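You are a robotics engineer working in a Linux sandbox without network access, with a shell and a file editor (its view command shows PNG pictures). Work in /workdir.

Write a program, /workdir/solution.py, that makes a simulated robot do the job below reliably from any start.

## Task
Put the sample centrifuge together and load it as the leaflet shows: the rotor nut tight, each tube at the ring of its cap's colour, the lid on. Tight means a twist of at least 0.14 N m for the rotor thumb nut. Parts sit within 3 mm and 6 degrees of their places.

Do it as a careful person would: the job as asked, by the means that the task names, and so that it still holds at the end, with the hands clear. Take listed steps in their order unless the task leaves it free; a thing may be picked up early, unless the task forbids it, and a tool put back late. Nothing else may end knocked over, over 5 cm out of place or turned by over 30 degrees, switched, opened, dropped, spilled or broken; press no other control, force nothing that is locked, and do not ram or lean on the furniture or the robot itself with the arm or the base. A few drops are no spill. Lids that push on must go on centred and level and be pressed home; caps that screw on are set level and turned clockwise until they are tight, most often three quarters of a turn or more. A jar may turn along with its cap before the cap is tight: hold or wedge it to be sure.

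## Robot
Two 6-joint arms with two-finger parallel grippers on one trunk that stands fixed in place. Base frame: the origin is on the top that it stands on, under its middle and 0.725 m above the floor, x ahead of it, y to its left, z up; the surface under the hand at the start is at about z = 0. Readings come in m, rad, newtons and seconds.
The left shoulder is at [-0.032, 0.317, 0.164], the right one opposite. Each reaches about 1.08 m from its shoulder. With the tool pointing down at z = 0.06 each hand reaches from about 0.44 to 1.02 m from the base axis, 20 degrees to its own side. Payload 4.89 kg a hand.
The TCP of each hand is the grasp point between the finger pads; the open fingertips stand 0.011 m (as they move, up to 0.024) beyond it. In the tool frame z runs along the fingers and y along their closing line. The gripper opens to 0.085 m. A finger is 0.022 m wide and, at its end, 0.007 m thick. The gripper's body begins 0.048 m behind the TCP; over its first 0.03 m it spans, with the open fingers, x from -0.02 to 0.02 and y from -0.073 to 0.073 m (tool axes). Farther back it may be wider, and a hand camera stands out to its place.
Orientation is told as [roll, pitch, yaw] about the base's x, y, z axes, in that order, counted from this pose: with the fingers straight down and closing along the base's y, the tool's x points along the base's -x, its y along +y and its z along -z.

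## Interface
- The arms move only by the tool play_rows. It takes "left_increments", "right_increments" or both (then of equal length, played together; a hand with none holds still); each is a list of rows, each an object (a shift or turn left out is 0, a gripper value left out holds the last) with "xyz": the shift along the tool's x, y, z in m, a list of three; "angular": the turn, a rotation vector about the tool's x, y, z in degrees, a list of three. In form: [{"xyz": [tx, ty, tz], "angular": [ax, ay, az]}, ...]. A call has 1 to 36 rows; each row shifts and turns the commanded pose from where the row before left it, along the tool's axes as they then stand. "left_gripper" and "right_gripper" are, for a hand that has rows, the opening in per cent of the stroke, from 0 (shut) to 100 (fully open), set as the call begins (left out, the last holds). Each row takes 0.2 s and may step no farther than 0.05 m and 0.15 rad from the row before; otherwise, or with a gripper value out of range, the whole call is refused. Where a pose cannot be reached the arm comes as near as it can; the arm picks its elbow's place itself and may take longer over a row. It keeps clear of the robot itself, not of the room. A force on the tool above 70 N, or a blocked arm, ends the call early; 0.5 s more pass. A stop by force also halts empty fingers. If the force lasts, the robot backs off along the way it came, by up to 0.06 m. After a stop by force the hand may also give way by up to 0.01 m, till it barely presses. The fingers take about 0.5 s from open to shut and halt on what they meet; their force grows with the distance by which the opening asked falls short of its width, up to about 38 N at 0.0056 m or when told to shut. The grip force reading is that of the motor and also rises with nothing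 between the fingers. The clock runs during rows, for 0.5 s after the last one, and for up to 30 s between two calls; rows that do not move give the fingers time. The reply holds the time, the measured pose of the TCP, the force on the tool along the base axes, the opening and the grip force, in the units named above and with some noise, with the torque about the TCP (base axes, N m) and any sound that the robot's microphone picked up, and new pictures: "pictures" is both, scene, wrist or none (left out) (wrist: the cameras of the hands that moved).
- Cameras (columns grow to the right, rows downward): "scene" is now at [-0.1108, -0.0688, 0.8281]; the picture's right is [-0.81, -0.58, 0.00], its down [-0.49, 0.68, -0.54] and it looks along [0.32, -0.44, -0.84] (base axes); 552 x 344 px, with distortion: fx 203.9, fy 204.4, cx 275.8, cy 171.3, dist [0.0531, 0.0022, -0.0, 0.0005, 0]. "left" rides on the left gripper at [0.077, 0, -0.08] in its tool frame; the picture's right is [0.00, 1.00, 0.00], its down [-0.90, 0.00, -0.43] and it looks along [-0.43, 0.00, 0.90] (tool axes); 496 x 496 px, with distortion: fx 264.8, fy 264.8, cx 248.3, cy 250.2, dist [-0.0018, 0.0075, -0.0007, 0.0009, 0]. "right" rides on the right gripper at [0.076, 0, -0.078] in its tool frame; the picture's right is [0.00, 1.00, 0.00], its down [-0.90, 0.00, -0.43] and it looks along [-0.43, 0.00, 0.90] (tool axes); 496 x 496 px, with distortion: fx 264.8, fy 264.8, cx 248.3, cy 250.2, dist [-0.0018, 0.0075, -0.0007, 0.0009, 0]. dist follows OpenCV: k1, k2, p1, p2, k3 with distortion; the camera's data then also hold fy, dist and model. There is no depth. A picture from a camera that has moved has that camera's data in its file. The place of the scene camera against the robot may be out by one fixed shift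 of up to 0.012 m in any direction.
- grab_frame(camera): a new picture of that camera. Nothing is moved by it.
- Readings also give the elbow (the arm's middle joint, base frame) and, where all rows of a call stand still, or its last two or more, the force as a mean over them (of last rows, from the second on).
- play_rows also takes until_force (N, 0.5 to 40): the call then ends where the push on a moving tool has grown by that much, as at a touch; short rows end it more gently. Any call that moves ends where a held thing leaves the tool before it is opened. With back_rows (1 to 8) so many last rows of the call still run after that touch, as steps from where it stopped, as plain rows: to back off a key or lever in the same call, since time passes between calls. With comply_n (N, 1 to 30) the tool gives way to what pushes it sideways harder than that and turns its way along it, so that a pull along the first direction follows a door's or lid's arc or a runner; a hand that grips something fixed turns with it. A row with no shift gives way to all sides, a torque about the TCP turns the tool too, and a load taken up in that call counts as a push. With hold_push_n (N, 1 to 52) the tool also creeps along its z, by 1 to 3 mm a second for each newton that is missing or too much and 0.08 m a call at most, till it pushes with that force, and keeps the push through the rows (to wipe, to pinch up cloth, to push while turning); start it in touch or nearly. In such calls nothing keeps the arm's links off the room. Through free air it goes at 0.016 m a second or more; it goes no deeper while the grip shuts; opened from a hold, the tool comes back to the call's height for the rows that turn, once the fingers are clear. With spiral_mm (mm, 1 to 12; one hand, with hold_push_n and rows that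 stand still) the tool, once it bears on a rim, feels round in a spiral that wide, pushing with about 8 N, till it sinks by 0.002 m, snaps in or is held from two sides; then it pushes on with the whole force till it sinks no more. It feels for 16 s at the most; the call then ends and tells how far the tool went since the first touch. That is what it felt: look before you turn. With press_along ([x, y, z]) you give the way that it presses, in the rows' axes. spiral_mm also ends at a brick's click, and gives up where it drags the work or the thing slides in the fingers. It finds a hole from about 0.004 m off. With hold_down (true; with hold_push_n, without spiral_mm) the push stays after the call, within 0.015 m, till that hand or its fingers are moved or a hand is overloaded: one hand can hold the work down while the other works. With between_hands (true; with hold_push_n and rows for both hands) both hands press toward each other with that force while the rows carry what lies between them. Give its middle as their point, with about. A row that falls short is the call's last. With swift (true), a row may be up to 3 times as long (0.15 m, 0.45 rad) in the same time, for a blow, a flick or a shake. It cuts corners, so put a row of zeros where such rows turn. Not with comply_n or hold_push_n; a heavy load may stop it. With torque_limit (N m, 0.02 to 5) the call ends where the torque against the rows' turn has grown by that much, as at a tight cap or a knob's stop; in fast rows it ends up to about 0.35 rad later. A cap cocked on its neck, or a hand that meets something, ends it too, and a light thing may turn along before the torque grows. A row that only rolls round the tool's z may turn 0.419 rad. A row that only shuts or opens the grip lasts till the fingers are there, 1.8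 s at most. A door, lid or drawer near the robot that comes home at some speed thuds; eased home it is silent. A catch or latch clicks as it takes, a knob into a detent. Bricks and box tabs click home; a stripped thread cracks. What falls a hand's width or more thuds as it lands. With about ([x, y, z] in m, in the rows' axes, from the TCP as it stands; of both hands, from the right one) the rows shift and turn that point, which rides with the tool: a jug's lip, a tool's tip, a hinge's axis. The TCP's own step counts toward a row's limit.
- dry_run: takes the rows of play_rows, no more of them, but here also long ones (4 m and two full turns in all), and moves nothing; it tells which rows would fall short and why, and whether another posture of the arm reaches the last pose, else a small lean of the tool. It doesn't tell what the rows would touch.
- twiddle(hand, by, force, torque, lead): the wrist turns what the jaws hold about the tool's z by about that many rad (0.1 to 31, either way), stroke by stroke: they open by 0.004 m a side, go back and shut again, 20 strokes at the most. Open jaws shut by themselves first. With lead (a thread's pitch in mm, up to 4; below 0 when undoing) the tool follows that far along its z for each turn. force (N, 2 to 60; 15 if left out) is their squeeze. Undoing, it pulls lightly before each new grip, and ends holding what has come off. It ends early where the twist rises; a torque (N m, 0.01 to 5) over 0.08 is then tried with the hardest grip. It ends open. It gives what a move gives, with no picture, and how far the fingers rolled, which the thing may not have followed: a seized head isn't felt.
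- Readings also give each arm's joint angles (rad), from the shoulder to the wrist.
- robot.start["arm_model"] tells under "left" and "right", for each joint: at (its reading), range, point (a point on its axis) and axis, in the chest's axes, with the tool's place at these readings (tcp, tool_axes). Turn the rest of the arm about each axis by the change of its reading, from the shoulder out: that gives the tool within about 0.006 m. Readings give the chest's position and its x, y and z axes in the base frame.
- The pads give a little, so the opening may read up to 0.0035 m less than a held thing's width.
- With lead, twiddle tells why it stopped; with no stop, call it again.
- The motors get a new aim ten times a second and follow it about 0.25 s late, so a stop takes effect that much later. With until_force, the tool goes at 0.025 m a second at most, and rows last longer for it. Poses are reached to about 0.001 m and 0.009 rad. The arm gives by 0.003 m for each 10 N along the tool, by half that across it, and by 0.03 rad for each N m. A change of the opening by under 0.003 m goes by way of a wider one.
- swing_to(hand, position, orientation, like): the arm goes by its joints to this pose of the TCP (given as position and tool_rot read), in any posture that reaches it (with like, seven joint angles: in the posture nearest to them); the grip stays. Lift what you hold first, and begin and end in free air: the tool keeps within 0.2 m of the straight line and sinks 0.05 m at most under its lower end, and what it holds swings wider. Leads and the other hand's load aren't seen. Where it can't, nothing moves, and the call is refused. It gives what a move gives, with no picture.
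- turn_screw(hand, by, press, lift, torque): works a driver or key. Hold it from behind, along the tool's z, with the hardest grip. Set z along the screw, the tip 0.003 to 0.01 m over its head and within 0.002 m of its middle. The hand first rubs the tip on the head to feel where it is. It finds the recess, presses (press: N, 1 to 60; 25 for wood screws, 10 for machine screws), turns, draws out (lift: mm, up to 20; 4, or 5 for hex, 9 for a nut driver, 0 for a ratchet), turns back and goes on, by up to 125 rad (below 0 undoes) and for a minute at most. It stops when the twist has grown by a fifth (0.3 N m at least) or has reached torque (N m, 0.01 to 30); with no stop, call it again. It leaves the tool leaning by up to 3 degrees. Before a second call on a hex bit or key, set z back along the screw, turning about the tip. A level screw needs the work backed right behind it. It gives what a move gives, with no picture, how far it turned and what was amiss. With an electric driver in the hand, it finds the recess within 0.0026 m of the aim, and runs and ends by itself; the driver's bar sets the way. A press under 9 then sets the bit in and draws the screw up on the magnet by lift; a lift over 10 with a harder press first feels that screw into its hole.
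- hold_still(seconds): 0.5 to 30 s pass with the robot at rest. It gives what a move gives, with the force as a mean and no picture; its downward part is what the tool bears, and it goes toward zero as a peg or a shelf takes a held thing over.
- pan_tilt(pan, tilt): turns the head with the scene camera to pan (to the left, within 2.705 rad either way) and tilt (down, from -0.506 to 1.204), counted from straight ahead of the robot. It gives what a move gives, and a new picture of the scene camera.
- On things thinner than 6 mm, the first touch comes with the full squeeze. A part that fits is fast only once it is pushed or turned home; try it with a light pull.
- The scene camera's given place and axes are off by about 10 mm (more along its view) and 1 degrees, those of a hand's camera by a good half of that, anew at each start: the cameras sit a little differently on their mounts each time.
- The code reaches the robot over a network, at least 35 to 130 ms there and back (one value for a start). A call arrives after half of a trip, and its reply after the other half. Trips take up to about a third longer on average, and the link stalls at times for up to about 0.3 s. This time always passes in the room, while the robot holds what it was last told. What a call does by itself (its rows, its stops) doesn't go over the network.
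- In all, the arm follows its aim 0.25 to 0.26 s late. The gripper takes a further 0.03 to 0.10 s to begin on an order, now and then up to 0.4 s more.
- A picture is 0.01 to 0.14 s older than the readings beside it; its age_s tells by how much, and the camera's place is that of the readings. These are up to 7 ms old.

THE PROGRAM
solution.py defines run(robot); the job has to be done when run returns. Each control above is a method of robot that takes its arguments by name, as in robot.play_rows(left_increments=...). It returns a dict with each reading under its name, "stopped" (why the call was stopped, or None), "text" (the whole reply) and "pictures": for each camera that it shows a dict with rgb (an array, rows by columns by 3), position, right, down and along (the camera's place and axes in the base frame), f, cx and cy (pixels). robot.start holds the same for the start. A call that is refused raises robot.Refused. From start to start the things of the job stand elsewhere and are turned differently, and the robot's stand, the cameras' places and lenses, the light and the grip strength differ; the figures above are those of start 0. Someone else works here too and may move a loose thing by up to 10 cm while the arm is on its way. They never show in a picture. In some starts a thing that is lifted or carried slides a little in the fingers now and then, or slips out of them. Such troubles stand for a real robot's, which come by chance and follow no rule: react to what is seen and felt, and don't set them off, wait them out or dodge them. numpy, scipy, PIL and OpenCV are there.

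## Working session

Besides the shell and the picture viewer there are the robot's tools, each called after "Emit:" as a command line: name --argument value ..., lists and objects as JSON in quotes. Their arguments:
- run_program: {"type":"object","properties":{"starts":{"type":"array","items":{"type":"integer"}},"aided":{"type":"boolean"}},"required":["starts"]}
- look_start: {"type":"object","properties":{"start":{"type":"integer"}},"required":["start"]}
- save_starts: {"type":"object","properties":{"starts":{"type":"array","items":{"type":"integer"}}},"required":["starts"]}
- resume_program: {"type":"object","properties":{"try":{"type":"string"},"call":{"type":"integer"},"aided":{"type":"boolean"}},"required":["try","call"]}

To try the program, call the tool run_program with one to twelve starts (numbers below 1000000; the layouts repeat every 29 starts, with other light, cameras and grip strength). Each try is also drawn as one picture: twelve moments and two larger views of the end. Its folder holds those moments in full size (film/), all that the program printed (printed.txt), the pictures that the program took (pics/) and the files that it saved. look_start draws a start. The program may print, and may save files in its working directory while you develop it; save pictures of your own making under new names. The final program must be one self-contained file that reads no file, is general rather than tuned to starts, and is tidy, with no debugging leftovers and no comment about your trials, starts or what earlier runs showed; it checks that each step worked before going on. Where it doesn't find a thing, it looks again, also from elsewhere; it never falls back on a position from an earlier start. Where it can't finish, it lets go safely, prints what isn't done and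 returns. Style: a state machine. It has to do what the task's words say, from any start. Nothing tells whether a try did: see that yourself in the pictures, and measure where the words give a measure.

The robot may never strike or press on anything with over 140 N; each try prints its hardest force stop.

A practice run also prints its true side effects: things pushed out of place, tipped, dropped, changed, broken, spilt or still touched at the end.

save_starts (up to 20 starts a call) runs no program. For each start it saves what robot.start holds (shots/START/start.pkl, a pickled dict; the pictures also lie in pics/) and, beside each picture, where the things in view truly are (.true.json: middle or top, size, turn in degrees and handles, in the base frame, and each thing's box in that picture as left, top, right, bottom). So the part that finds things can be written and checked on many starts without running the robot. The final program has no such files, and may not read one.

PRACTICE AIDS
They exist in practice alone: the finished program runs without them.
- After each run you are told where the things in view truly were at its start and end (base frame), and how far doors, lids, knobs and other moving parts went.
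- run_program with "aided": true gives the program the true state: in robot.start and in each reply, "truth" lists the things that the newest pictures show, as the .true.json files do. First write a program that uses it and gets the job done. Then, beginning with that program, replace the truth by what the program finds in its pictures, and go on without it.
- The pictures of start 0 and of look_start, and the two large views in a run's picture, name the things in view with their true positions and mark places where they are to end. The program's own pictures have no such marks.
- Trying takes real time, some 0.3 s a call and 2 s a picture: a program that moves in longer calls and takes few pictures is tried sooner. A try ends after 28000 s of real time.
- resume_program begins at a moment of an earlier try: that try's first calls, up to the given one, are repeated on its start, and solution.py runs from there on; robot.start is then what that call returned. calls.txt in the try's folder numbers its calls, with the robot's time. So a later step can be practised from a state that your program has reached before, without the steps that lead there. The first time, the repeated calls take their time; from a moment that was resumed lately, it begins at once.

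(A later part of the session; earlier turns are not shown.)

```bash
cd /workdir; cat src/cb_fit.py src/cc_find.py
```

```text
# ---------------------------------------------------------------- measuring by edges

class Fit(NamedTuple):
    place: Place
    mount: np.ndarray
    match: float        # share of the outline in view that lies on edges of the pictures
    shown: float        # share of the outline that is in view


def nearest_edges(view, camera, points, tangents, reach):
    """For points of an outline: the edge pixel across each, the normal there, and two masks."""
    pixels = view.project(points, camera)
    along = view.project(points + 1e-4 * tangents, camera) - pixels
    normals = along[:, ::-1] * (-1, 1) / (np.linalg.norm(along, axis=1, keepdims=True) + 1e-9)
    steps = np.arange(-reach - 1.5, reach + 1.6, 0.25)
    across = (pixels[:, None] + steps[:, None] * normals[:, None]).astype(np.float32)
    colours = cv2.remap(view.tones, across[..., 0], across[..., 1], cv2.INTER_LINEAR)
    slopes, steps = np.linalg.norm(colours[:, 8:] - colours[:, :-8], axis=2), steps[4:-4]
    before, here, after = slopes[:, :-4], slopes[:, 2:-2], slopes[:, 4:]
    crests = np.where((here >= before) & (here >= after), here * (1 - 0.6 * (steps[2:-2] / reach) ** 2), 0)
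    best = (np.arange(len(points)), crests.argmax(axis=1))
    bend = np.minimum(before[best] - 2 * here[best] + after[best], -1e-9)
    offsets = steps[2:-2][best[1]] + np.clip(0.25 * (before[best] - after[best]) / bend, -0.25, 0.25)
    shown = view.free(pixels)
    return pixels + offsets[:, None] * normals, normals, shown, shown & (crests[best] > 0.03)


def fit(views, kind, place, slack, mount_slack=None, reaches=(4, 2.5, 1.5)):
    """Fit a part's outline to pictures.

    slack tells how far the place may be off, in shifts along and turns about the part's axes.
    With mount_slack, the mount of the camera that took all the pictures is fitted too.
    """
    slack = np.concatenate([slack, np.zeros(6) if mount_slack is None else mount_slack])
    free = np.flatnonzero(slack)

    def model(values):
        change = np.zeros(12)
        change[free] = values * slack[free]
        return place.changed(change[:6], kind.hold), [view.mount + change[6:] for view in views]

    def misses(values, matches):
        guess, mounts = model(values)
        return np.concatenate([((view.project(guess.at(points), view.camera(mount)) - pixels) * normals).sum(1)
                               for view, mount, (points, pixels, normals) in zip(views, mounts, matches)])

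    values = np.zeros(len(free))
    for reach in reaches:
        guess, mounts = model(values)
        matches, shown = [], []
        for view, mount in zip(views, mounts):
            camera = view.camera(mount)
            points, tangents = outline(kind, (camera[0] - guess.origin) @ guess.axes)
            pixels, normals, seen, found = nearest_edges(view, camera, guess.at(points), tangents @ guess.axes.T, reach)
            matches.append((points[found], pixels[found], normals[found]))
            shown.extend(seen)
        for _ in range(4 if len(free) else 0):
            miss = misses(values, matches)
            slopes = np.column_stack([misses(values + step, matches) - miss for step in 1e-3 * np.eye(len(free))]) / 1e-3
            weights = 1 / ((reach / 4) ** 2 + miss ** 2)
            values = values - np.linalg.solve(slopes.T * weights @ slopes + np.eye(len(free)),
                                              slopes.T * weights @ miss + values)
    guess, mounts = model(values)
    on_edge = np.abs(misses(values, matches)) < 0.7
    return Fit(guess, mounts[0], on_edge.sum() / max(sum(shown), 1), float(np.mean(shown)))


# ---------------------------------------------------------------- finding the parts

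@dataclass(eq=False)
class Thing:
    """A part on the bench."""
    kind: Kind
    place: Place
    score: float
    colour: str = ""
    tries: Counter = field(default_factory=Counter)     # how often each hand has gone for it

    @property
    def xy(self):
        return self.place.origin[:2]

    @property
    def sure(self):
        return self.score > (0.4 if self.kind.radius > 0.05 else 0.85)

    def cylinders(self):
        """Upright cylinders (x, y, radius, top) that hold it."""
        kind, z = self.kind, self.place.origin[2]
        if kind is BASE:
            corners = self.place.at(circle(0.1, 0.05, 4))
            return [(*self.xy, kind.radius, kind.height), (*self.xy, 0.06, 0.163),
                    *((x, y, 0.036, top) for x, y, top in corners)]
        if kind in (ROTOR, LID):
            return [(*self.xy, kind.radius, z + kind.floor), (*self.xy, kind.width / 2, z + kind.height)]
        return [(*self.xy, kind.radius, z + kind.height)]


def chroma(rgb):
    """Hue angle and saturation."""
    red, green, blue = np.moveaxis(rgb, -1, 0)
    return np.arctan2(0.866 * (green - blue), red - (green + blue) / 2), 1 - rgb.min(-1) / (rgb.max(-1) + 0.02)


def tinted(rgb, colour, least=0.3):
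    hue, saturation = chroma(rgb)
    middle, spread = HUES[colour]
    return (np.abs(wrap(hue - middle)) < spread) & (saturation > least)


def band(view, middle, inner, outer, count=24):
    """Colours on a level annulus, by radius and angle."""
    return view.colours(middle + np.linspace(inner, outer, 3)[:, None, None] * circle(1.0, 0.0, count))[0]


def edge_field(view, xs, ys, z):
    """The doubled direction of the edges in a level plane, of length near 1 where they are clear."""
    pixels = view.project(grid(xs, ys, z)).astype(np.float32)
    tones = cv2.remap(view.tones, pixels[..., 0], pixels[..., 1], cv2.INTER_LINEAR)
    along_x, along_y = (cv2.Sobel(tones, cv2.CV_32F, *order, scale=1 / 8) for order in ((0, 1), (1, 0)))
    real, imaginary = (along_x ** 2 - along_y ** 2).sum(2), (2 * along_x * along_y).sum(2)
    weight = view.free(pixels) / (np.hypot(real, imaginary) + 0.144 * (xs[1] - xs[0]))
    return real * weight, imaginary * weight


def roundness(field, radius, spread):
    """At each cell, how well the edges follow a circle round it. Lengths are in cells."""
    reach = math.ceil(radius + 2 * spread)
    x, y = np.mgrid[-reach:reach + 1, -reach:reach + 1]
    ring = np.exp(-0.5 * ((np.hypot(x, y) - radius) / spread) ** 2)
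    angle = 2 * np.arctan2(y, x)
    return sum(cv2.filter2D(part, -1, (ring * wave(angle) / ring.sum()).astype(np.float32),
                            borderType=cv2.BORDER_CONSTANT) for part, wave in zip(field, (np.cos, np.sin)))


def brightness(colours):
    return float(np.median(colours.mean(-1))) + 0.01


def rotor_pattern(view, origin):
    """The yaw of the slot, which lies across the red rings, and how well the rings' colours fit it."""
    yaws = np.radians(np.arange(0, 180, 3))
    rims = ring_middles()[:, None] + circle(0.015, 0.0, 12)
    points = np.array([Place.upright(origin, origin[2], yaw).at(rims) for yaw in yaws])
    colours = view.colours(points.reshape(len(yaws), -1, 3))[0].reshape(len(yaws), 3, -1, 3)
    red, yellow, blue = (tinted(colours, colour).mean(2) for colour in COLOURS)
    shares = (red[:, 0] + np.maximum(yellow[:, 1] + blue[:, 2], blue[:, 1] + yellow[:, 2])) / 3
    weights = np.maximum(shares - 0.7 * shares.max(), 0)
    return float(np.angle(weights @ np.exp(2j * yaws)) / 2), float(shares.max())


def likeness(view, kind, origin):
    """How well the colours fit this kind of part, from 0 to 1, and a tube's colour."""
    top = origin + kind.height * UP
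    if kind is ROTOR:
        return ramp(rotor_pattern(view, origin)[1], 0.15, 0.4), ""
    if kind is TUBE:
        cap = band(view, top, 0.001, 0.007)
        share, colour = max((tinted(cap, colour, 0.25).mean(), colour) for colour in COLOURS)
        return ramp(share, 0.5, 0.9), colour
    if kind in (WASHER, NUT):
        hole, face = band(view, top, 0.0, 0.002), band(view, top, 0.0075, 0.013)
        level = brightness(face)
        pierced = np.linalg.norm(hole.mean((0, 1)) - face.mean((0, 1))) / level
        uneven = np.linalg.norm(face[0].mean(0) - face[-1].mean(0)) / level
        glare = 0.7 * ramp(level / brightness(band(view, top, 0.021, 0.026)), 1.1, 1.3) * (kind is WASHER)
        paint = ramp(tinted(face, "green" if kind is NUT else "yellow", 0.2).mean(), 0.5, 0.9)
        return max(paint, glare) * ramp(pierced - uneven, 0.0, 0.2), ""
    if kind is BUCKET:
        inside, rim, beside = (band(view, top, *radii) for radii in ((0.002, 0.0075), (0.011, 0.013), (0.017, 0.021)))
        painted = max(tinted(part, colour).mean() for part in (inside, rim) for colour in ("red", "yellow", "green"))
        hollow = ramp(max(brightness(rim), brightness(beside)) / brightness(inside), 0.95, 1.3)
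        in_rack = ramp(brightness(beside), 1.15, 1.4) * ramp(brightness(rim) / brightness(beside), 1.1, 1.0)
        plain = ramp(painted, 0.5, 0.2) * ramp(np.median(chroma(inside)[1]), 0.45, 0.25)
        return hollow * plain * (1 - 0.5 * in_rack) * ramp(brightness(beside), 0.15, 0.4), ""
    dark, wide = band(view, top, 0.007, 0.011), band(view, origin + 0.06 * UP, 0.035, 0.055)
    warmth = float(np.median((wide[..., 0] - wide[..., 2]) / (wide.mean(-1) + 0.01)))
    tone = ramp(warmth, -0.03, 0.03) if kind is BASE else ramp(warmth, 0.06, 0.0)
    return tone * ramp(brightness(wide) / brightness(dark), 1.1, 1.5), ""


def find(view, kind, middle=None, reach=0.42, z=None):
    """Upright parts of one kind that a picture seems to show, within reach of the middle, best first."""
    z = kind.stands if z is None else z
    middle = view.ground((248, 220), z) if middle is None else middle
    step = 0.0025 if kind.radius > 0.05 else 0.0014 if reach > 0.2 else 0.001
    span = np.arange(-reach - kind.radius - 0.004, reach + kind.radius + 0.005, step)
    xs, ys = middle[0] + span, middle[1] + span
    xs = xs[(xs > BENCH[0] - kind.radius) & (xs < BENCH[1] + kind.radius)]
    if len(xs) < 3:
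        return []
    fields = {height: edge_field(view, xs, ys, z + height) for height in {mark[1] for mark in kind.marks}}
    scores = sum(share * roundness(fields[height], radius / step, 0.8) for radius, height, share in kind.marks)
    peaks = np.argwhere((scores == maximum_filter(scores, int(kind.radius / step) | 1)) & (scores > 0.22))
    things = []
    for i, j in peaks[np.argsort(-scores[tuple(peaks.T)])][:80]:
        origin = np.array([xs[i], ys[j], z])
        if apart(origin, middle) <= reach and np.linalg.norm(origin - view.eye) < 0.62:
            like, colour = likeness(view, kind, origin)
            if like * scores[i, j] > 0.2:
                yaw = rotor_pattern(view, origin)[0] if kind is ROTOR else 0.0
                things.append(Thing(kind, Place.upright(origin, z, yaw), like * float(scores[i, j]), colour))
    return sorted(things, key=lambda thing: -thing.score)


def fuse(sightings, kind):
    """Weigh what several pictures show of one kind: each that has the place in view counts for or against."""
    seeds = sorted((thing for _, things in sightings for thing in things), key=lambda thing: -thing.score)
    near = 0.025 if kind.radius > 0.05 else 0.005
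    fused = []
    for seed in seeds[:150]:
        if any(apart(seed.xy, thing.xy) < near for thing in fused):
            continue
        top, votes, spots = seed.place.at(kind.marks[0][1] * UP), [], []
        for view, things in sightings:
            alike = [thing for thing in things if apart(thing.xy, seed.xy) < near and thing.colour == seed.colour]
            trust = ramp(np.linalg.norm(top - view.eye), 0.7, 0.35)
            if alike:
                votes.append((trust * (alike[0].score - 0.25), (top - view.eye)[:2] / (top - view.eye)[2]))
                spots.append((alike[0].place.origin, trust * alike[0].score + 1e-6))
            elif view.shows(top + circle(kind.radius, 0.0, 8)):
                votes.append((-0.3 * trust, None))
        score, slants = 0.0, []
        for vote, slant in sorted(votes, key=lambda item: -item[0]):
            repeated = slant is not None and any(np.linalg.norm(slant - other) < 0.3 for other in slants)
            score += 0.2 * vote if repeated else vote
            slants += [] if slant is None else [slant]
        origin = np.average([spot for spot, _ in spots], axis=0, weights=[weight for _, weight in spots])
        fused.append(Thing(kind, seed.place._replace(origin=origin), score, seed.colour))
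    kept = []
    for thing in sorted(fused, key=lambda thing: -thing.score):
        if thing.score > 0 and all(apart(thing.xy, other.xy) > 1.8 * kind.radius for other in kept):
            kept.append(thing)
    return kept


def mount_from(views, rotor):
    """The camera's mount that makes its pictures of the rotor agree, or None if they do not."""
    seen = []
    for view in views:
        things = [thing for lift in (-0.014, -0.005, 0.005, 0.014)
                  for thing in find(view, ROTOR, rotor.origin, 0.13, rotor.origin[2] + lift)]
        if things:
            guess = max(things, key=lambda thing: thing.score).place
            alone = fit([view], ROTOR, guess, (0.005, 0.005, 0.01, 0.02, 0.02, 0.05), reaches=(6, 4, 2.5, 1.5))
            if alone.match > 0.6:
                seen.append((view, alone.place))
    if len(seen) < 4:
        return None
    first = seen[0][1]
    start, rings = Place.upright(first.origin, rotor.origin[2], first.yaw), ring_middles()
    pixels = [view.project(place.at(rings if abs(wrap(place.yaw - first.yaw)) < 1.57 else rings * (-1, -1, 1)))
              for view, place in seen]
    mount_slack = np.array([0.006, 0.006, 0.01, 0.012, 0.012, 0.012])

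    def misses(values):
        points = start.changed(np.array([*values[6:9], 0, 0, values[9]])).at(rings)
        off = [view.project(points, view.camera(values[:6])) - known for (view, _), known in zip(seen, pixels)]
        return np.concatenate([np.ravel(off) / 0.3, values[:6] / mount_slack, [values[8] / 0.001]])

    values = least_squares(misses, np.zeros(10), x_scale=0.01).x
    trial = [View(view.picture, values[:6], view.tool, view.opening) for view, _ in seen]
    joint = fit(trial, ROTOR, start.changed(np.array([*values[6:9], 0, 0, values[9]])),
                (0.002, 0.002, 0.001, 0, 0, 0.02), mount_slack)
    return joint.mount if joint.match > 0.7 else None


def in_hand(view, kind, held):
    """How a held part sits in the tool frame: as it was taken, unless a slid place fits the picture much better."""
    frame = Place(*view.tool)
    was = held.carried_by(frame)
    if kind is ROTOR:
        tight, loose = (0.002, 0.002, 0.002, 0.03, 0.03, 0.05), (0.004, 0.004, 0.004, 0.15, 0.15, 0.15)
    else:
        tight, loose = (0.0005, 0.0007, 0.0005, 0.005, 0.015, 0), (0.003, 0.0007, 0.003, 0.01, 0.15, 0)
    best = fit([view], kind, was, tight, reaches=(3, 2, 1.5))
    if best.match < 0.85:
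        closing = frame.axes[:, 1] @ was.axes
        across = np.cross(closing, UP)
        slid = max((fit([view], kind, was.changed(np.array([*(out * across - down * UP), *(tilt * closing)]), kind.hold), loose)
                    for out, down, tilt in itertools.product((0, -0.003, 0.003), (0, 0.003, 0.007), (0, -0.12, 0.12, -0.3, 0.3))),
                   key=lambda each: each.match)
        if slid.match > max(best.match + 0.2, 0.55):
            best = slid
    return best.place.within(frame)


def is_home(views, kind, seat, colour):
    """Whether the pictures show a part on this seat, and a tube with a cap of this colour."""
    seen = fit(views, kind, seat, (0.0015, 0.0015, 0, 0, 0, 0), reaches=(4, 2.5, 1.5))
    if kind in (WASHER, NUT, TUBE):
        like, tint = max(likeness(view, kind, seen.place.origin) for view in views)
        if like < 0.3 or tint != colour:
            return False
    return seen.match > 0.45 and apart(seen.place.origin, seat.origin) < 0.0025
```

```bash
cd /workdir; cat src/d_room.py
```

```text
# ---------------------------------------------------------------- the room and the moves through it

class Trouble(Exception):
    """A step did not work out."""


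class NoWay(Trouble):
    """A move was not begun, as no safe way was found for it."""


class Room:
    """What the arms must keep clear of."""
    POLE = np.vstack([chain((0, 0, 0), (0, 0, 0.18), 0.05, 5), chain((0, 0, 0.2), (-0.05, 0, 0.9), 0.035, 14)])

    def __init__(self):
        self.wall = -0.5            # y of the wall at the bench's right end
        self.back = 0.62            # x of the wall behind the bench; leaflets lean on it
        self.clutter = 0.16         # what is not mapped stays below this
        self.base = None
        self.things = []
        self.nooks = []             # points known to lie in front of the leaflets

    def add(self, thing):
        self.things.append(thing)
        self.nooks.append(thing.xy + (thing.kind.radius + 0.015, 0))

    def remove(self, thing):
        if thing in self.things:
            self.things.remove(thing)

    def wall_gap(self, balls):
        x, y, z, radius = balls.T
        foot = np.full(len(balls), self.back - 0.235)
        for nook in self.nooks:
            if nook[0] > self.back - 0.235:
                foot = np.where(np.abs(y - nook[1]) < 0.11, np.maximum(foot, nook[0]), foot)
        leaflets = np.maximum((foot - x) * 0.81 + z * 0.59, z - 0.27)
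        return float((np.minimum(np.minimum(y - self.wall, self.back + 0.02 - x), leaflets) - radius).min())

    def thing_gap(self, balls, skip=()):
        things = [thing for thing in (self.base, *self.things) if thing and thing not in skip]
        if not things or not len(balls):
            return 1.0
        x, y, radius, top = np.array([row for thing in things for row in thing.cylinders()]).T
        side = np.hypot(balls[:, :1] - x, balls[:, 1:2] - y) - radius
        above = balls[:, 2:3] - top
        gaps = np.where((side > 0) & (above > 0), np.hypot(side, above), np.maximum(side, above))
        return float((gaps - balls[:, 3:]).min())


def shortest_path(start, goal, stations, leg):
    """A* search from start to goal by way of the stations; leg gives the poses between two, or None."""
    def distance(a, b):
        return np.linalg.norm(a.p - b.p) + 0.03 * abs(wrap(a.yaw - b.yaw)) + 0.03

    nodes, paths, queue = [start, goal, *stations], {}, [(0.0, 0.0, 0, 0)]
    for _ in range(600):
        while queue and queue[0][2] in paths:
            heapq.heappop(queue)
        if not queue:
            break
        _, cost, index, parent = heapq.heappop(queue)
        poses = leg(nodes[parent], nodes[index]) if index else []
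        if poses is None:
            continue
        paths[index] = paths.get(parent, []) + poses
        if index == 1:
            return paths[index]
        for other, node in enumerate(nodes):
            if other not in paths:
                total = cost + distance(nodes[index], node)
                heapq.heappush(queue, (total + 1.5 * distance(node, goal), total, other, index))
    return None


class Rig:
    """The robot with its newest readings, its commanded poses and safe moves."""
    SAFE = 0.008        # the least gap that a planned pose may leave

    def __init__(self, robot, room):
        self.robot, self.room = robot, room
        self.readings = dict(robot.start)
        self.arms = {hand: Arm(hand, robot.start["arm_model"][hand]) for hand in HANDS}
        self.aim = {hand: self.frame(hand) for hand in HANDS}
        self.mounts = {hand: np.zeros(6) for hand in HANDS}
        self.loads = {hand: NO_BALLS for hand in HANDS}
        self.rests = {hand: self.rest_poses(self.arms[hand]) for hand in HANDS}
        self.stops = {hand: min(0.26, self.housing_angle(hand) - 0.02) for hand in HANDS}

    @staticmethod
    def other(hand):
        return HANDS[hand == "left"]

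    @staticmethod
    def rest_poses(arm):
        """Poses high over the bench, to wait in or to pass through, each with its balls."""
        rests = []
        for angle, radius, z in itertools.product(np.radians(np.arange(-150, 151, 15)),
                                                  (0.3, 0.42, 0.55), (0.36, 0.5, 0.62)):
            pose = Pose(point(arm.foot + radius * heading(angle), z), angle)
            body = arm.body(pose)
            if body and pose.p[0] > -0.2:
                rests.append((pose, body.balls))
        return rests

    # readings

    def frame(self, hand):
        turn = Rotation.from_euler("xyz", self.readings[f"{hand}_tool_rot"]).as_matrix()
        return Place(np.array(self.readings[f"{hand}_position"], float), turn @ Pose(UP).axes)

    def pose(self, hand):
        _, pitch, yaw = self.readings[f"{hand}_tool_rot"]
        return Pose(np.array(self.readings[f"{hand}_position"], float), yaw, pitch)

    def width(self, hand):
        return self.readings[f"{hand}_width"]

    def force(self, hand):
        return np.array(self.readings[f"{hand}_force"], float)

    def housing_angle(self, hand):
        """How far the shoulder housing points from straight ahead toward the other arm."""
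        return math.pi / 2 + self.arms[hand].side * self.readings[f"{hand}_joint angles"][0]

    def balls(self, hand):
        """The balls of an arm as it stands, with its load."""
        arm, pose = self.arms[hand], self.pose(hand)
        body = arm.body(pose, self.width(hand))
        return np.vstack([arm.column, body.balls if body else placed(arm.HAND, pose),
                          placed(self.loads[hand], pose)])

    def view_of(self, hand, reply):
        return View(reply["pictures"][hand], self.mounts[hand], self.frame(hand), self.width(hand), hand,
                    self.screens(hand, self.pose(hand)))

    def screens(self, hand, pose):
        """Balls for those parts of the robot that may hide the bench from a hand in this pose."""
        arm = self.arms[hand]
        body = arm.body(pose)
        return np.vstack([arm.column, self.balls(self.other(hand)), Room.POLE, *([body.shoulder] if body else [])])

    # plain moves

    def call(self, control, hand, /, **arguments):
        """Run a control; after a stop the commanded pose is the measured one."""
        reply = getattr(self.robot, control)(**arguments)
        self.readings.update(reply)
        if reply["stopped"] or control != "play_rows" or {"hold_push_n", "comply_n"} & set(arguments):
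            self.aim[hand] = self.frame(hand)
        return reply

    def play(self, hand, poses, opening=None, rest=0, **options):
        """Play one row to each pose, then rest for some rows. Returns the last reply."""
        position, axes = self.aim[hand]
        steps = []
        for pose in poses:
            turn = Rotation.from_matrix(axes.T @ pose.axes).as_rotvec()
            shift = axes.T @ (pose.p - position)
            position, axes = pose.p, pose.axes
            steps.append(({"xyz": shift.tolist(), "angular": np.degrees(turn).tolist()}, (position, axes)))
        steps += [({}, (position, axes))] * rest
        if opening is not None:
            options[f"{hand}_gripper"] = float(np.clip(100 * opening / STROKE, 0, 100))
        pictures = options.pop("pictures", "none")
        while True:
            batch, steps = steps[:36], steps[36:]
            self.aim[hand] = Place(*batch[-1][1])
            options[f"{hand}_increments"] = [row for row, _ in batch]
            reply = self.call("play_rows", hand, pictures="none" if steps else pictures, **options)
            if reply["stopped"] or not steps:
                return reply

    def line(self, hand, goal, step=0.03):
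        """Poses along the straight line from the commanded pose to the goal."""
        position, axes = self.aim[hand]
        yaw = math.atan2(-axes[0, 1], axes[1, 1])
        start = np.array([*position, yaw, math.atan2(axes[2, 0], -axes[2, 2])])
        end = np.array([*goal.p, yaw + wrap(goal.yaw - yaw), goal.pitch])
        count = math.ceil(max(np.linalg.norm(goal.p - position) / step, np.linalg.norm((end - start)[3:]) / 0.1, 1))
        return [Pose(row[:3], *row[3:]) for row in np.linspace(start, end, count + 1)[1:]]

    def slide(self, hand, goal, step=0.03, **options):
        return self.play(hand, self.line(hand, goal, step), **options)

    def settle(self, hand, goal, spot=(0, 0, 0)):
        """Come down to the goal in stages, each making up for what a spot of the tool frame missed sideways.

        Returns how far the aim has to be shifted for that.
        """
        offset = np.zeros(3)
        for height in (0.012, 0.008, 0.004, 0.0):
            reply = self.slide(hand, goal.shifted(offset + height * UP), 0.005, until_force=6, rest=1)
            miss = (goal.p + goal.axes @ spot - self.frame(hand).at(spot)) * (1, 1, 0)
            if reply["stopped"] or np.linalg.norm(miss) < 0.0004:
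                break
            offset += np.clip(0.8 * miss, -0.003, 0.003)
        return offset

    def look(self, hand, opening=None):
        """A picture of the hand's camera, with the arm at rest."""
        return self.view_of(hand, self.play(hand, [], opening, rest=2, pictures="wrist"))

    # planned moves

    def housing_free(self, hand, body):
        """Whether the shoulder housing, which hangs as low as the bowl's lip, misses the centrifuge."""
        arm = self.arms[hand]
        if self.stops:
            return wrap(arm.side * bearing(body.aside) - math.pi / 2) + math.pi / 2 > self.stops[hand]
        offset = self.room.base.place.origin - arm.foot
        along, across = offset @ body.aside, abs(np.cross(offset, body.aside)[2])
        return along < 0 or math.hypot(max(along - 0.194, 0), max(across - 0.018, 0)) > 0.0838

    def gap(self, hand, pose, opening=STROKE, load=None, skip=(), low=False, others=None):
        """The smallest gap that this pose leaves.

        The fingers and the load may touch the things in skip; with low, they may near the bench.
        """
        arm, room = self.arms[hand], self.room
        body = arm.body(pose, opening)
        if body is None or not self.housing_free(hand, body):
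            return -1.0
        load = placed(self.loads[hand] if load is None else load, pose)
        ends, middle = np.vstack([body.fingers, load]), np.vstack([body.links, body.hand])
        balls = np.vstack([body.shoulder, middle, ends])
        high = middle if low else np.vstack([middle, ends])
        if others is None:
            others = self.arms[self.other(hand)].column
        return min(room.wall_gap(balls[:len(balls) - low * len(load)]), room.thing_gap(middle),
                   room.thing_gap(body.shoulder, [room.base]), room.thing_gap(ends, skip) + 0.008 * low,
                   float((high[:, 2] - high[:, 3]).min()) - room.clutter + 0.015,
                   arm.self_gap(body, load) - 0.008, ball_gap(balls, np.vstack([others, Room.POLE])) - 0.008)

    def route(self, hand, goal, opening, others):
        """Poses to the goal that leave a safe gap, or near a tight end a gap that grows from there on."""
        arm, start = self.arms[hand], self.pose(hand)
        ends = [(end, self.gap(hand, end, opening, others=others)) for end in (start, goal)]

        def clear(pose, least):
            near = [gap - 0.003 + 0.15 * np.linalg.norm(pose.p - end.p) for end, gap in ends]
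            return self.gap(hand, pose, opening, others=others) >= max(min(least, *near), -0.9)

        def leg(first, last, least):
            poses = arm.sweep(first, last, 0.04 if least > self.SAFE else 0.02)
            return poses if all(clear(pose, least) for pose in poses) else None

        if min(gap for _, gap in ends) < -0.9:
            return None
        tops = [[end.at_height(max(end.p[2], z)) for end in (start, goal)] for z in (0.2, 0.25, 0.3, 0.36, 0.44)]
        for least in (0.03, 0.02, self.SAFE):
            for stops in [[], *tops]:
                legs = [leg(*pair, least) for pair in zip([start, *stops], [*stops, goal])]
                if all(legs):
                    return sum(legs, [])
            if least < 0.03:
                chance = np.random.default_rng(0)
                stations = [Pose(end.p + chance.normal(0.07 * UP, 0.07), end.yaw + chance.normal(0, 0.6),
                                 end.pitch * chance.random()) for end in (start, goal) for _ in range(40)]
                stations += [*sum(tops, []), *(pose for pose, _ in self.rests[hand])]
                path = shortest_path(start, goal, [pose for pose in stations if clear(pose, least)],
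                                     functools.partial(leg, least=least))
                if path:
                    return path
        return None

    def rests_clear_of(self, hand, balls):
        """Rest poses of a hand that are clear of the room and of these balls: the roomy and near ones first."""
        here = self.pose(hand).p
        rests = [(max(0.045 - ball_gap(own, balls), 0), np.linalg.norm(pose.p - here), pose)
                 for pose, own in self.rests[hand] if self.room.wall_gap(own) > 0.02]
        for lacking, _, pose in sorted(rests, key=lambda rest: rest[:2]):
            if lacking < 0.03 and self.gap(hand, pose) > 0.02:
                yield pose

    def can_make_way(self, hand, poses, opening):
        """Whether the other arm has a rest pose that leaves room for these poses."""
        other = self.other(hand)
        return (apart(poses[0].p, self.arms[other].foot) > 0.36
                or next(self.rests_clear_of(other, self.swept(hand, poses, opening)), None) is not None)

    def swept(self, hand, poses, opening=STROKE):
        bodies = [self.arms[hand].body(pose, opening) for pose in poses]
        return np.vstack([self.arms[hand].column] + [body.balls for body in bodies if body]
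                         + [placed(self.loads[hand], pose) for pose in poses])

    def make_way(self, hand, poses, opening=STROKE):
        """Move the other arm, if it is in the way of these poses. Returns whether they are free."""
        other, needed = self.other(hand), self.swept(hand, poses, opening)
        if ball_gap(self.balls(other)[len(self.arms[other].column):], needed) > 0.035:
            return True
        for pose in itertools.islice(self.rests_clear_of(other, np.vstack([needed, self.balls(hand)])), 6):
            path = self.route(other, pose, self.width(other), self.balls(hand))
            if path:
                self.follow(other, path)
                return True
        return False

    def follow(self, hand, path, opening=None, **options):
        reply = self.play(hand, self.line(hand, path[0], 0.045) + path[1:], opening, **options)
        if reply["stopped"] or np.linalg.norm(self.pose(hand).p - path[-1].p) > 0.01:
            self.aim[hand] = self.frame(hand)
            raise Trouble(f"the {hand} arm did not arrive: {reply['stopped'] or 'it fell short'}")
        return reply

    def travel(self, hand, goal, opening=None, then=(), **options):
        """Go to a pose through free air; the other arm first makes way, also for the poses that follow."""
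        other = self.other(hand)
        width = self.width(hand) if opening is None else max(opening, self.width(hand))
        path = self.route(hand, goal, width, self.arms[other].column)
        if path is None:
            raise NoWay(f"no way for the {hand} arm")
        if not self.make_way(hand, [*path[::2], goal, *then], width):
            self.step_aside(hand, [goal, *then], width)
            path = self.route(hand, goal, width, self.balls(other))
            if path is None:
                raise NoWay(f"the {other} arm is in the way")
        return self.follow(hand, path, opening, **options)

    def step_aside(self, hand, poses, opening):
        """Draw this arm back so that the other one can get out of the way of these poses."""
        if self.make_way(hand, poses, opening):
            return
        others = self.balls(self.other(hand))
        homes = sorted(self.rests_clear_of(hand, others), key=lambda pose: self.arms[hand].side * pose.p[1])
        for home in [pose for pose in homes if pose.p[0] > 0.25][:10]:
            path = self.route(hand, home, opening, others)
            if path:
                self.follow(hand, path)
                break
        if not self.make_way(hand, poses, opening):
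            raise NoWay(f"the {self.other(hand)} arm cannot make way")

    def look_from(self, hand, pose, opening=None, then=()):
        reply = self.travel(hand, pose, opening, then, rest=2, pictures="wrist")
        return self.view_of(hand, reply)
```

```bash
cd /workdir; cat src/f_scout.py src/g_plan.py
```

```text
# ---------------------------------------------------------------- searching the bench

LENS_AXIS = np.array([-0.43, 0.0, 0.9026])
LENS_DOWN = np.array([-0.9026, 0.0, -0.43])


def aimed_at(target, distance, yaw, pitch, aside=0.0):
    """The tool pose whose camera has the target in the middle of its picture, or aside of it and a little higher."""
    pose = Pose(np.asarray(target, float), yaw, pitch)
    ray = LENS_AXIS + (0, aside, 0) - 0.6 * abs(aside) * LENS_DOWN
    return pose.shifted(-pose.axes @ (LENS + distance * ray / np.linalg.norm(ray)))


def eye_of(pose):
    return pose.p + pose.axes @ LENS


class Scout:
    """Looks for parts, each time from the camera pose that shows most of what is still unknown."""
    XS, YS = np.arange(-0.06, 0.66, 0.003), np.arange(-1.2, 0.75, 0.003)

    def __init__(self, rig):
        self.rig, self.room = rig, rig.room
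        self.hands = list(HANDS)        # those whose cameras can be trusted
        self.views = []
        self.bare = np.zeros((len(self.XS), len(self.YS)), np.float32)
        self.unnoted = []
        self.cells = grid(np.arange(0.0, 0.61, 0.02), np.arange(-1.2, 0.73, 0.02), 0.02).reshape(-1, 3)
        self.posts = []
        for hand, x, y, yaw in itertools.product(HANDS, (0.12, 0.22, 0.32, 0.42), np.arange(-1.0, 0.65, 0.1),
                                                 np.radians(np.arange(-180, 180, 45))):
            pose = Pose(np.array([x, y, 0.29]), yaw, 0.25)
            if rig.arms[hand].body(pose):
                self.posts.append((hand, pose, self.sight(pose, self.cells)))

    @staticmethod
    def sight(pose, points):
        """How well each point shows from this pose, from 0 to 1, if nothing is in between."""
        local = (points - pose.p) @ pose.axes - LENS
        depth = np.maximum(local @ LENS_AXIS, 1e-3)
        across, down = np.abs(local[:, 1]) / depth, local @ LENS_DOWN / depth
        framed = (across < 0.82) & (down > -0.82) & ((down < 0.08) | (down < 0.5) & (across < 0.24))
        return (framed * np.clip((0.58 - np.linalg.norm(local, axis=1)) / 0.2, 0, 0.8)).astype(np.float32)

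    def interest(self, xy, radius):
        """Weights of the bench's cells: 1 round this point, and less farther off."""
        distance = np.linalg.norm(self.cells[:, :2] - xy, axis=1)
        return np.where(distance < radius, 1.0, 0.2 * (radius / np.maximum(distance, radius)) ** 2)

    def next_view(self, unseen, doubts, views):
        """Take the most telling picture and lower the weights in unseen by what it showed.

        A doubtful thing counts where the pose shows it from another side than the views did.
        """
        rig, room = self.rig, self.room
        unseen[self.cells[:, 1] < room.wall + 0.02] = 0
        tops = np.array([thing.place.at(thing.kind.height * UP) for thing in doubts]).reshape(-1, 3)
        eyes = [np.array([view.eye for view in views if view.shows(top[None])]).reshape(-1, 3) for top in tops]
        tall = [(*thing.xy, 0.05, 0.09) for thing in (room.base, *room.things) if thing and thing.kind.radius > 0.08]

        def gain(pose, sight, screens=NO_BALLS):
            eye = eye_of(pose)
            fresh = [not (np.linalg.norm(earlier - eye, axis=1) < 0.13).any() for earlier in eyes]
            return float(sight @ unseen + 40 * (self.sight(pose, tops) * ~hidden(eye, tops, screens)) @ fresh)

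        choices = []
        for hand, pose, sight in sorted(self.posts, key=lambda post: -gain(*post[1:])):
            if len(choices) < 40 and hand in self.hands and rig.gap(hand, pose) > 0.025:
                screens = rig.screens(hand, pose)
                sight = sight * ~hidden(eye_of(pose), self.cells, np.vstack([screens, *tall]))
                choices.append((gain(pose, sight, screens), hand, pose, sight))
        for _, hand, pose, sight in sorted(choices, key=lambda choice: -choice[0])[:8]:
            try:
                view = rig.look_from(hand, pose, STROKE)
            except NoWay:
                continue
            unseen *= 1 - sight
            return self.note(view)
        raise Trouble("no viewpoint can be reached")

    def search(self, wanted, unseen, limit, views=(), accept=lambda thing: True):
        """Take up to limit pictures, till the wanted number of each kind is sure. Returns the best finds."""
        views = [view for view in views if view.hand in self.hands]
        sightings = {kind: [(view, find(view, kind)) for view in views] for kind in wanted}
        for taken in itertools.count():
            found = [thing for kind, count in wanted.items()
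                     for thing in list(filter(accept, fuse(sightings[kind], kind)))[:count]]
            doubts = [thing for thing in found if not thing.sure]
            if taken == limit or len(found) - len(doubts) == sum(wanted.values()):
                return found
            views.append(self.next_view(unseen, doubts, views))
            for kind in wanted:
                sightings[kind].append((views[-1], find(views[-1], kind)))

    def poses_round(self, hand, target, framings, pitches):
        """For each framing (least distance, aside) a pose that shows the target, from sides as unlike as may be."""
        rig, arm, chosen = self.rig, self.rig.arms[hand], []
        rim = target + circle(0.07, 0.0, 6)
        posts = np.vstack([Room.POLE, *(each.column for each in rig.arms.values())])

        def novelty(yaw, pitch):
            return min((math.hypot(wrap(yaw - other.yaw), 2 * (pitch - other.pitch)) for other in chosen), default=1)

        for least, aside in framings:
            choices = []
            for yaw, pitch in itertools.product(np.radians(np.arange(-180, 180, 20)), pitches):
                for farther in (0.0, 0.03, 0.06, 0.1, 0.14):
                    pose = aimed_at(target, least + farther, yaw, pitch, aside)
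                    if rig.gap(hand, pose) > 0.022 and not hidden(
                            eye_of(pose), rim, np.vstack([arm.body(pose).shoulder, posts])).any():
                        choices.append((novelty(yaw, pitch) * (1 - 4 * farther), pose))
                        break
            chosen += [max(choices, key=lambda choice: choice[0])[1]] if choices else []
        return sorted(chosen, key=lambda pose: arm.body(pose).roll)

    def views_round(self, hand, target, framings, pitches):
        views = []
        for pose in self.poses_round(hand, target, framings, pitches):
            try:
                views.append(self.note(self.rig.look_from(hand, pose, STROKE)))
            except NoWay:
                continue
        return views

    def calibrate(self, hand, rotor):
        """Find how the hand's camera sits on its mount, from pictures of the rotor. Returns whether it worked."""
        framings = ((0.2, 0.0), (0.2, 0.0), (0.24, 0.45), (0.24, -0.45), (0.4, 0.4), (0.4, -0.4))
        views = self.views_round(hand, rotor.at(0.008 * UP), framings, (0.55, 0.2, -0.2))
        mount = mount_from(views, rotor)
        if mount is None:
            return False
        self.rig.mounts[hand] = mount
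        for view in self.views:
            if view.hand == hand:
                view.remount(mount)
        return True

    def views_over(self, hand, target, afresh):
        """Pictures of something on the centrifuge: from where the hand is, or afresh from other sides."""
        views = self.views_round(hand, target, [(0.17, 0.0)] * 2, (0.3, 0.0)) if afresh else []
        return views or [self.rig.look(hand, STROKE)]

    def spindle(self):
        """The centrifuge's place, its x along the tang, from pictures taken straight over it."""
        guess = self.room.base.place
        for hand in sorted(self.hands, key=lambda hand: abs(apart(self.rig.arms[hand].foot, guess.origin) - 0.55)):
            views = self.views_round(hand, guess.at(0.11 * UP), [(0.19, 0.0)] * 2, (0.445,))
            if not views:
                continue
            middle = fit(views, BASE, guess, (0.003, 0.003, 0.001, 0, 0, 0), reaches=(7, 4, 2.5)).place.origin
            fits = [fit(views, BASE, Place.upright(middle, middle[2], yaw), (0.001, 0.001, 0.001, 0, 0, 0.1))
                    for yaw in np.radians(np.arange(0, 180, 6))]
            best = max(fits, key=lambda each: each.match)
            if best.match > 0.5:
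                return best.place
        raise Trouble("the spindle is not where it seemed to be")

    def spot(self, view, thing):
        """Where a close picture shows this thing: at its mapped place, or else at one near it that is not mapped."""
        kind = thing.kind
        others = [other for other in self.room.things if other is not thing]
        finds = [each for each in find(view, kind, thing.xy, 0.13) if each.colour == thing.colour
                 and all(apart(each.xy, other.xy) > 0.8 * other.kind.radius for other in others)]
        for each in sorted(finds, key=lambda each: apart(each.xy, thing.xy) > 0.012):
            seen = fit([view], kind, each.place, (0.002, 0.002, 0, 0, 0, 0.05 * (kind is ROTOR)))
            stayed = apart(each.xy, thing.xy) <= 0.012
            if seen.match > 0.4 if stayed else seen.match > 0.6 and each.score > 0.45:
                return seen.place
        return None

    def note(self, view):
        self.views.append(view)
        self.unnoted.append(view)
        return view

    def clearance(self, points):
        """How far round each point the bench is plain and grey, in the picture that shows most of it so."""
        cells = grid(self.XS, self.YS, 0.0)
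        while self.unnoted:
            view = self.unnoted.pop()
            if view.hand in self.hands:
                rgb, seen = view.colours(cells)
                plain = seen & (view.roughness(cells) < 0.09) & (chroma(rgb)[1] < 0.3) & (rgb.mean(-1) > 0.25)
                plain &= np.linalg.norm(cells - view.eye, axis=2) < 0.6
                self.bare = np.maximum(self.bare, 0.003 * cv2.distanceTransform(
                    np.pad(plain, 1).astype(np.uint8), cv2.DIST_L2, 5)[1:-1, 1:-1])
        rows, columns = (np.searchsorted(axis[:-1], values) for axis, values in zip((self.XS, self.YS), points.T))
        return self.bare[rows, columns]


# ---------------------------------------------------------------- planning grips

YAWS = np.radians(np.arange(-180, 180, 15))
SLACK = 0.02            # how much wider than the part the fingers open
CARRY_Z = 0.19          # z of a carried part's underside over the centrifuge


class Plan(NamedTuple):
    """How to take a part. One that is not direct has to be set down and taken anew."""
    cost: float
    hand: str
    thing: Thing
    pose: Pose
    direct: bool


def grip_pose(thing, yaw, pitch):
    """The tool pose with the pads round the part's grip and their corners clear of what is under it."""
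    kind = thing.kind
    across, _, along = Pose(UP, yaw, pitch).axes.T
    tip = thing.place.at(kind.hold * UP) + kind.bite * along
    lean = abs(across[2])
    too_low = max(0.0, thing.place.origin[2] + kind.floor + 0.002 - (tip[2] - PAD * lean))
    aside = min(0.007, too_low / lean) if lean > 0.1 else 0.0
    tip += math.copysign(aside, pitch) * across + (too_low - aside * lean) / along[2] * along
    return Pose(tip - TIP * along, yaw, pitch)


def backed_off(pose):
    """The pose from which the hand looks at a part before it goes straight in."""
    along = pose.axes[:, 2]
    return pose.shifted(-max(0.06, (pose.p[2] + TIP * along[2] - 0.075) / along[2]) * along)


def lifted(pose, kind):
    return pose.shifted((0.115 if kind is TUBE else 0.07) * UP)


def held_as(thing, pose):
    """The part's place in the frame of a tool that has shut on it."""
    place = thing.place if thing.kind is ROTOR else Place.upright(thing.xy, thing.place.origin[2], pose.yaw)
    held = place.within(Place(pose.p, pose.axes))
    return held._replace(origin=held.origin - (0, held.at(thing.kind.hold * UP)[1], 0))


def put_pose(held, origin, yaw):
    """The tool pose that has the held part upright at this point."""
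    up = held.axes[:, 2]
    pose = Pose(origin, yaw, math.atan2(up[0], -up[2]))
    return pose.shifted(-pose.axes @ held.origin)


def seat_yaws(kind, held, seat):
    """Tool yaws for a seat, the best first: the slot on the tang, or the fingers along the circle of rings."""
    if kind is ROTOR:
        return seat.yaw - bearing(put_pose(held, UP, 0.0).axes @ held.axes[:, 0]) + np.array([0, math.pi])
    if kind in (BUCKET, TUBE):
        return seat.yaw + np.add.outer((0, math.pi), (0, -0.35, 0.35)).ravel()
    return YAWS


class Planner:
    """Chooses the hand and the poses for taking a part and for putting it down."""
    PITCHES = ((0.0,), (0.17, -0.17, 0.35, -0.35), (0.09, 0.26, -0.26, 0.44, -0.44, 0.52, -0.52),
               (0.6, -0.6, 0.68, -0.68, 0.76, -0.76, 0.85, 0.95))

    def __init__(self, scout):
        self.scout, self.rig, self.room = scout, scout.rig, scout.room

    def strain(self, hand, pose, gap):
        """The cost of a pose that leaves this gap."""
        arm = self.rig.arms[hand]
        return (2 * ramp(gap, 0.03, 0.0) + 15 * ramp(gap, Rig.SAFE, 0.0) + 0.1 * abs(arm.body(pose).roll)
                + (5 if pose.pitch > 0 else 7) * abs(pose.pitch) + ramp(arm.azimuth(pose)[1], 0.65, 0.9))

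    def grips(self, hand, thing, pitches, yaws=YAWS):
        """Feasible grip poses, each with its cost."""
        kind = thing.kind
        opening = kind.width + SLACK
        for pitch, yaw in itertools.product(pitches, yaws):
            pose = grip_pose(thing, yaw, pitch)
            gap = self.rig.gap(hand, pose, opening, NO_BALLS, [thing], low=True)
            if gap > 0:
                load = balls_of(kind, held_as(thing, pose))
                gap = min(gap, self.rig.gap(hand, backed_off(pose), opening, NO_BALLS, [thing], low=True),
                          self.rig.gap(hand, lifted(pose, kind), kind.width, load, [thing], low=True))
            if gap > 0 and self.rig.can_make_way(hand, [pose, backed_off(pose), lifted(pose, kind)], opening):
                cramped = self.rig.gap(hand, pose.shifted(CARRY_Z * UP), kind.width, NO_BALLS) < Rig.SAFE
                pads = pose.p + TIP * pose.axes[:, 2] + np.outer((1, -1), (opening / 2 + 0.004) * pose.axes[:, 1])
                cluttered = ramp(self.scout.clearance(pads).min(), 0.012, 0.0) if pads[0, 2] < 0.03 else 0.0
                yield self.strain(hand, pose, gap) + 2 * cluttered + 1.5 * cramped, pose

    def puts(self, hand, kind, held, origin, yaws, height):
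        """Feasible poses that put a held part at a point, coming down from this height, each with its cost."""
        load = balls_of(kind, held)
        for yaw in yaws:
            pose = put_pose(held, origin, yaw)
            seated = [self.room.base] if origin[2] > 0.03 else []
            gap = self.rig.gap(hand, pose, kind.width + SLACK, load, seated, low=True)
            if gap > 0:
                over = pose.shifted((height - origin[2]) * UP)
                gap = min(gap, self.rig.gap(hand, over, kind.width + SLACK, load, seated, low=True))
            if gap > 0:
                yield self.strain(hand, pose, gap), pose

    def fits(self, hand, kind, held, seat):
        """Feasible poses that put a held part on its seat, each with its cost."""
        for cost, pose in self.puts(hand, kind, held, seat.origin, seat_yaws(kind, held, seat), CARRY_Z):
            yield cost + (kind in (BUCKET, TUBE)) * 0.4 * abs(wrap(pose.yaw - seat.yaw)), pose

    def plans(self, thing, seat, pitches):
        """For each hand its cheapest grip, and its cheapest one that also serves at the seat."""
        for hand in self.scout.hands:
            grips = sorted(self.grips(hand, thing, pitches), key=lambda grip: grip[0])
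            hopeless = set()
            for cost, pose in grips:
                if abs(pose.pitch) < 0.4 and pose.pitch not in hopeless:
                    fits = [each for each, _ in self.fits(hand, thing.kind, held_as(thing, pose), seat)]
                    if fits:
                        yield Plan(cost + min(fits), hand, thing, pose, True)
                        break
                    if thing.kind is not ROTOR:
                        hopeless.add(pose.pitch)
            if grips and thing.kind is not TUBE:
                yield Plan(grips[0][0] + 7, hand, thing, grips[0][1], False)

    def best(self, things, seat):
        """The cheapest plan for one of these things; the hand leans only as far as it has to."""
        plans = []
        for pitches, enough in zip(self.PITCHES, (4, 7, 10, 0)):
            plans += [plan._replace(cost=plan.cost + 3 * (not thing.sure) + 2 * thing.tries[plan.hand])
                      for thing in things for plan in self.plans(thing, seat, pitches)]
            if any(plan.cost < enough for plan in plans):
                break
        if not plans:
            raise Trouble(f"no grip was found for the {things[0].kind.name}")
        return min(plans, key=lambda plan: plan.cost)

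    def set_downs(self, hand, kind, held, seat):
        """Poses that put a held part on bare bench, where an upright hand can take it to its seat."""
        room, here = self.room, self.rig.pose(hand).p
        spots = self.scout.cells * (1, 1, 0)
        spare = self.scout.clearance(spots) - kind.radius
        costs = (np.linalg.norm(spots - here, axis=1) + np.linalg.norm(spots - seat.origin, axis=1)
                 - 10 * np.minimum(spare, 0.04))
        for index in np.argsort(costs):
            spot = spots[index]
            ball = np.array([[*spot, kind.radius]])
            if spare[index] < 0.012 or room.thing_gap(ball) < 0.025 or room.wall_gap(ball) < 0.0:
                continue
            for _, pose in sorted(self.puts(hand, kind, held, spot, YAWS[::2], 0.08), key=lambda put: put[0])[:1]:
                thing = Thing(kind, held.carried_by(Place(pose.p, pose.axes)), 1.0)
                if any(plan.direct and plan.cost < 4 for plan in self.plans(thing, seat, (0.0,))):
                    yield pose
```

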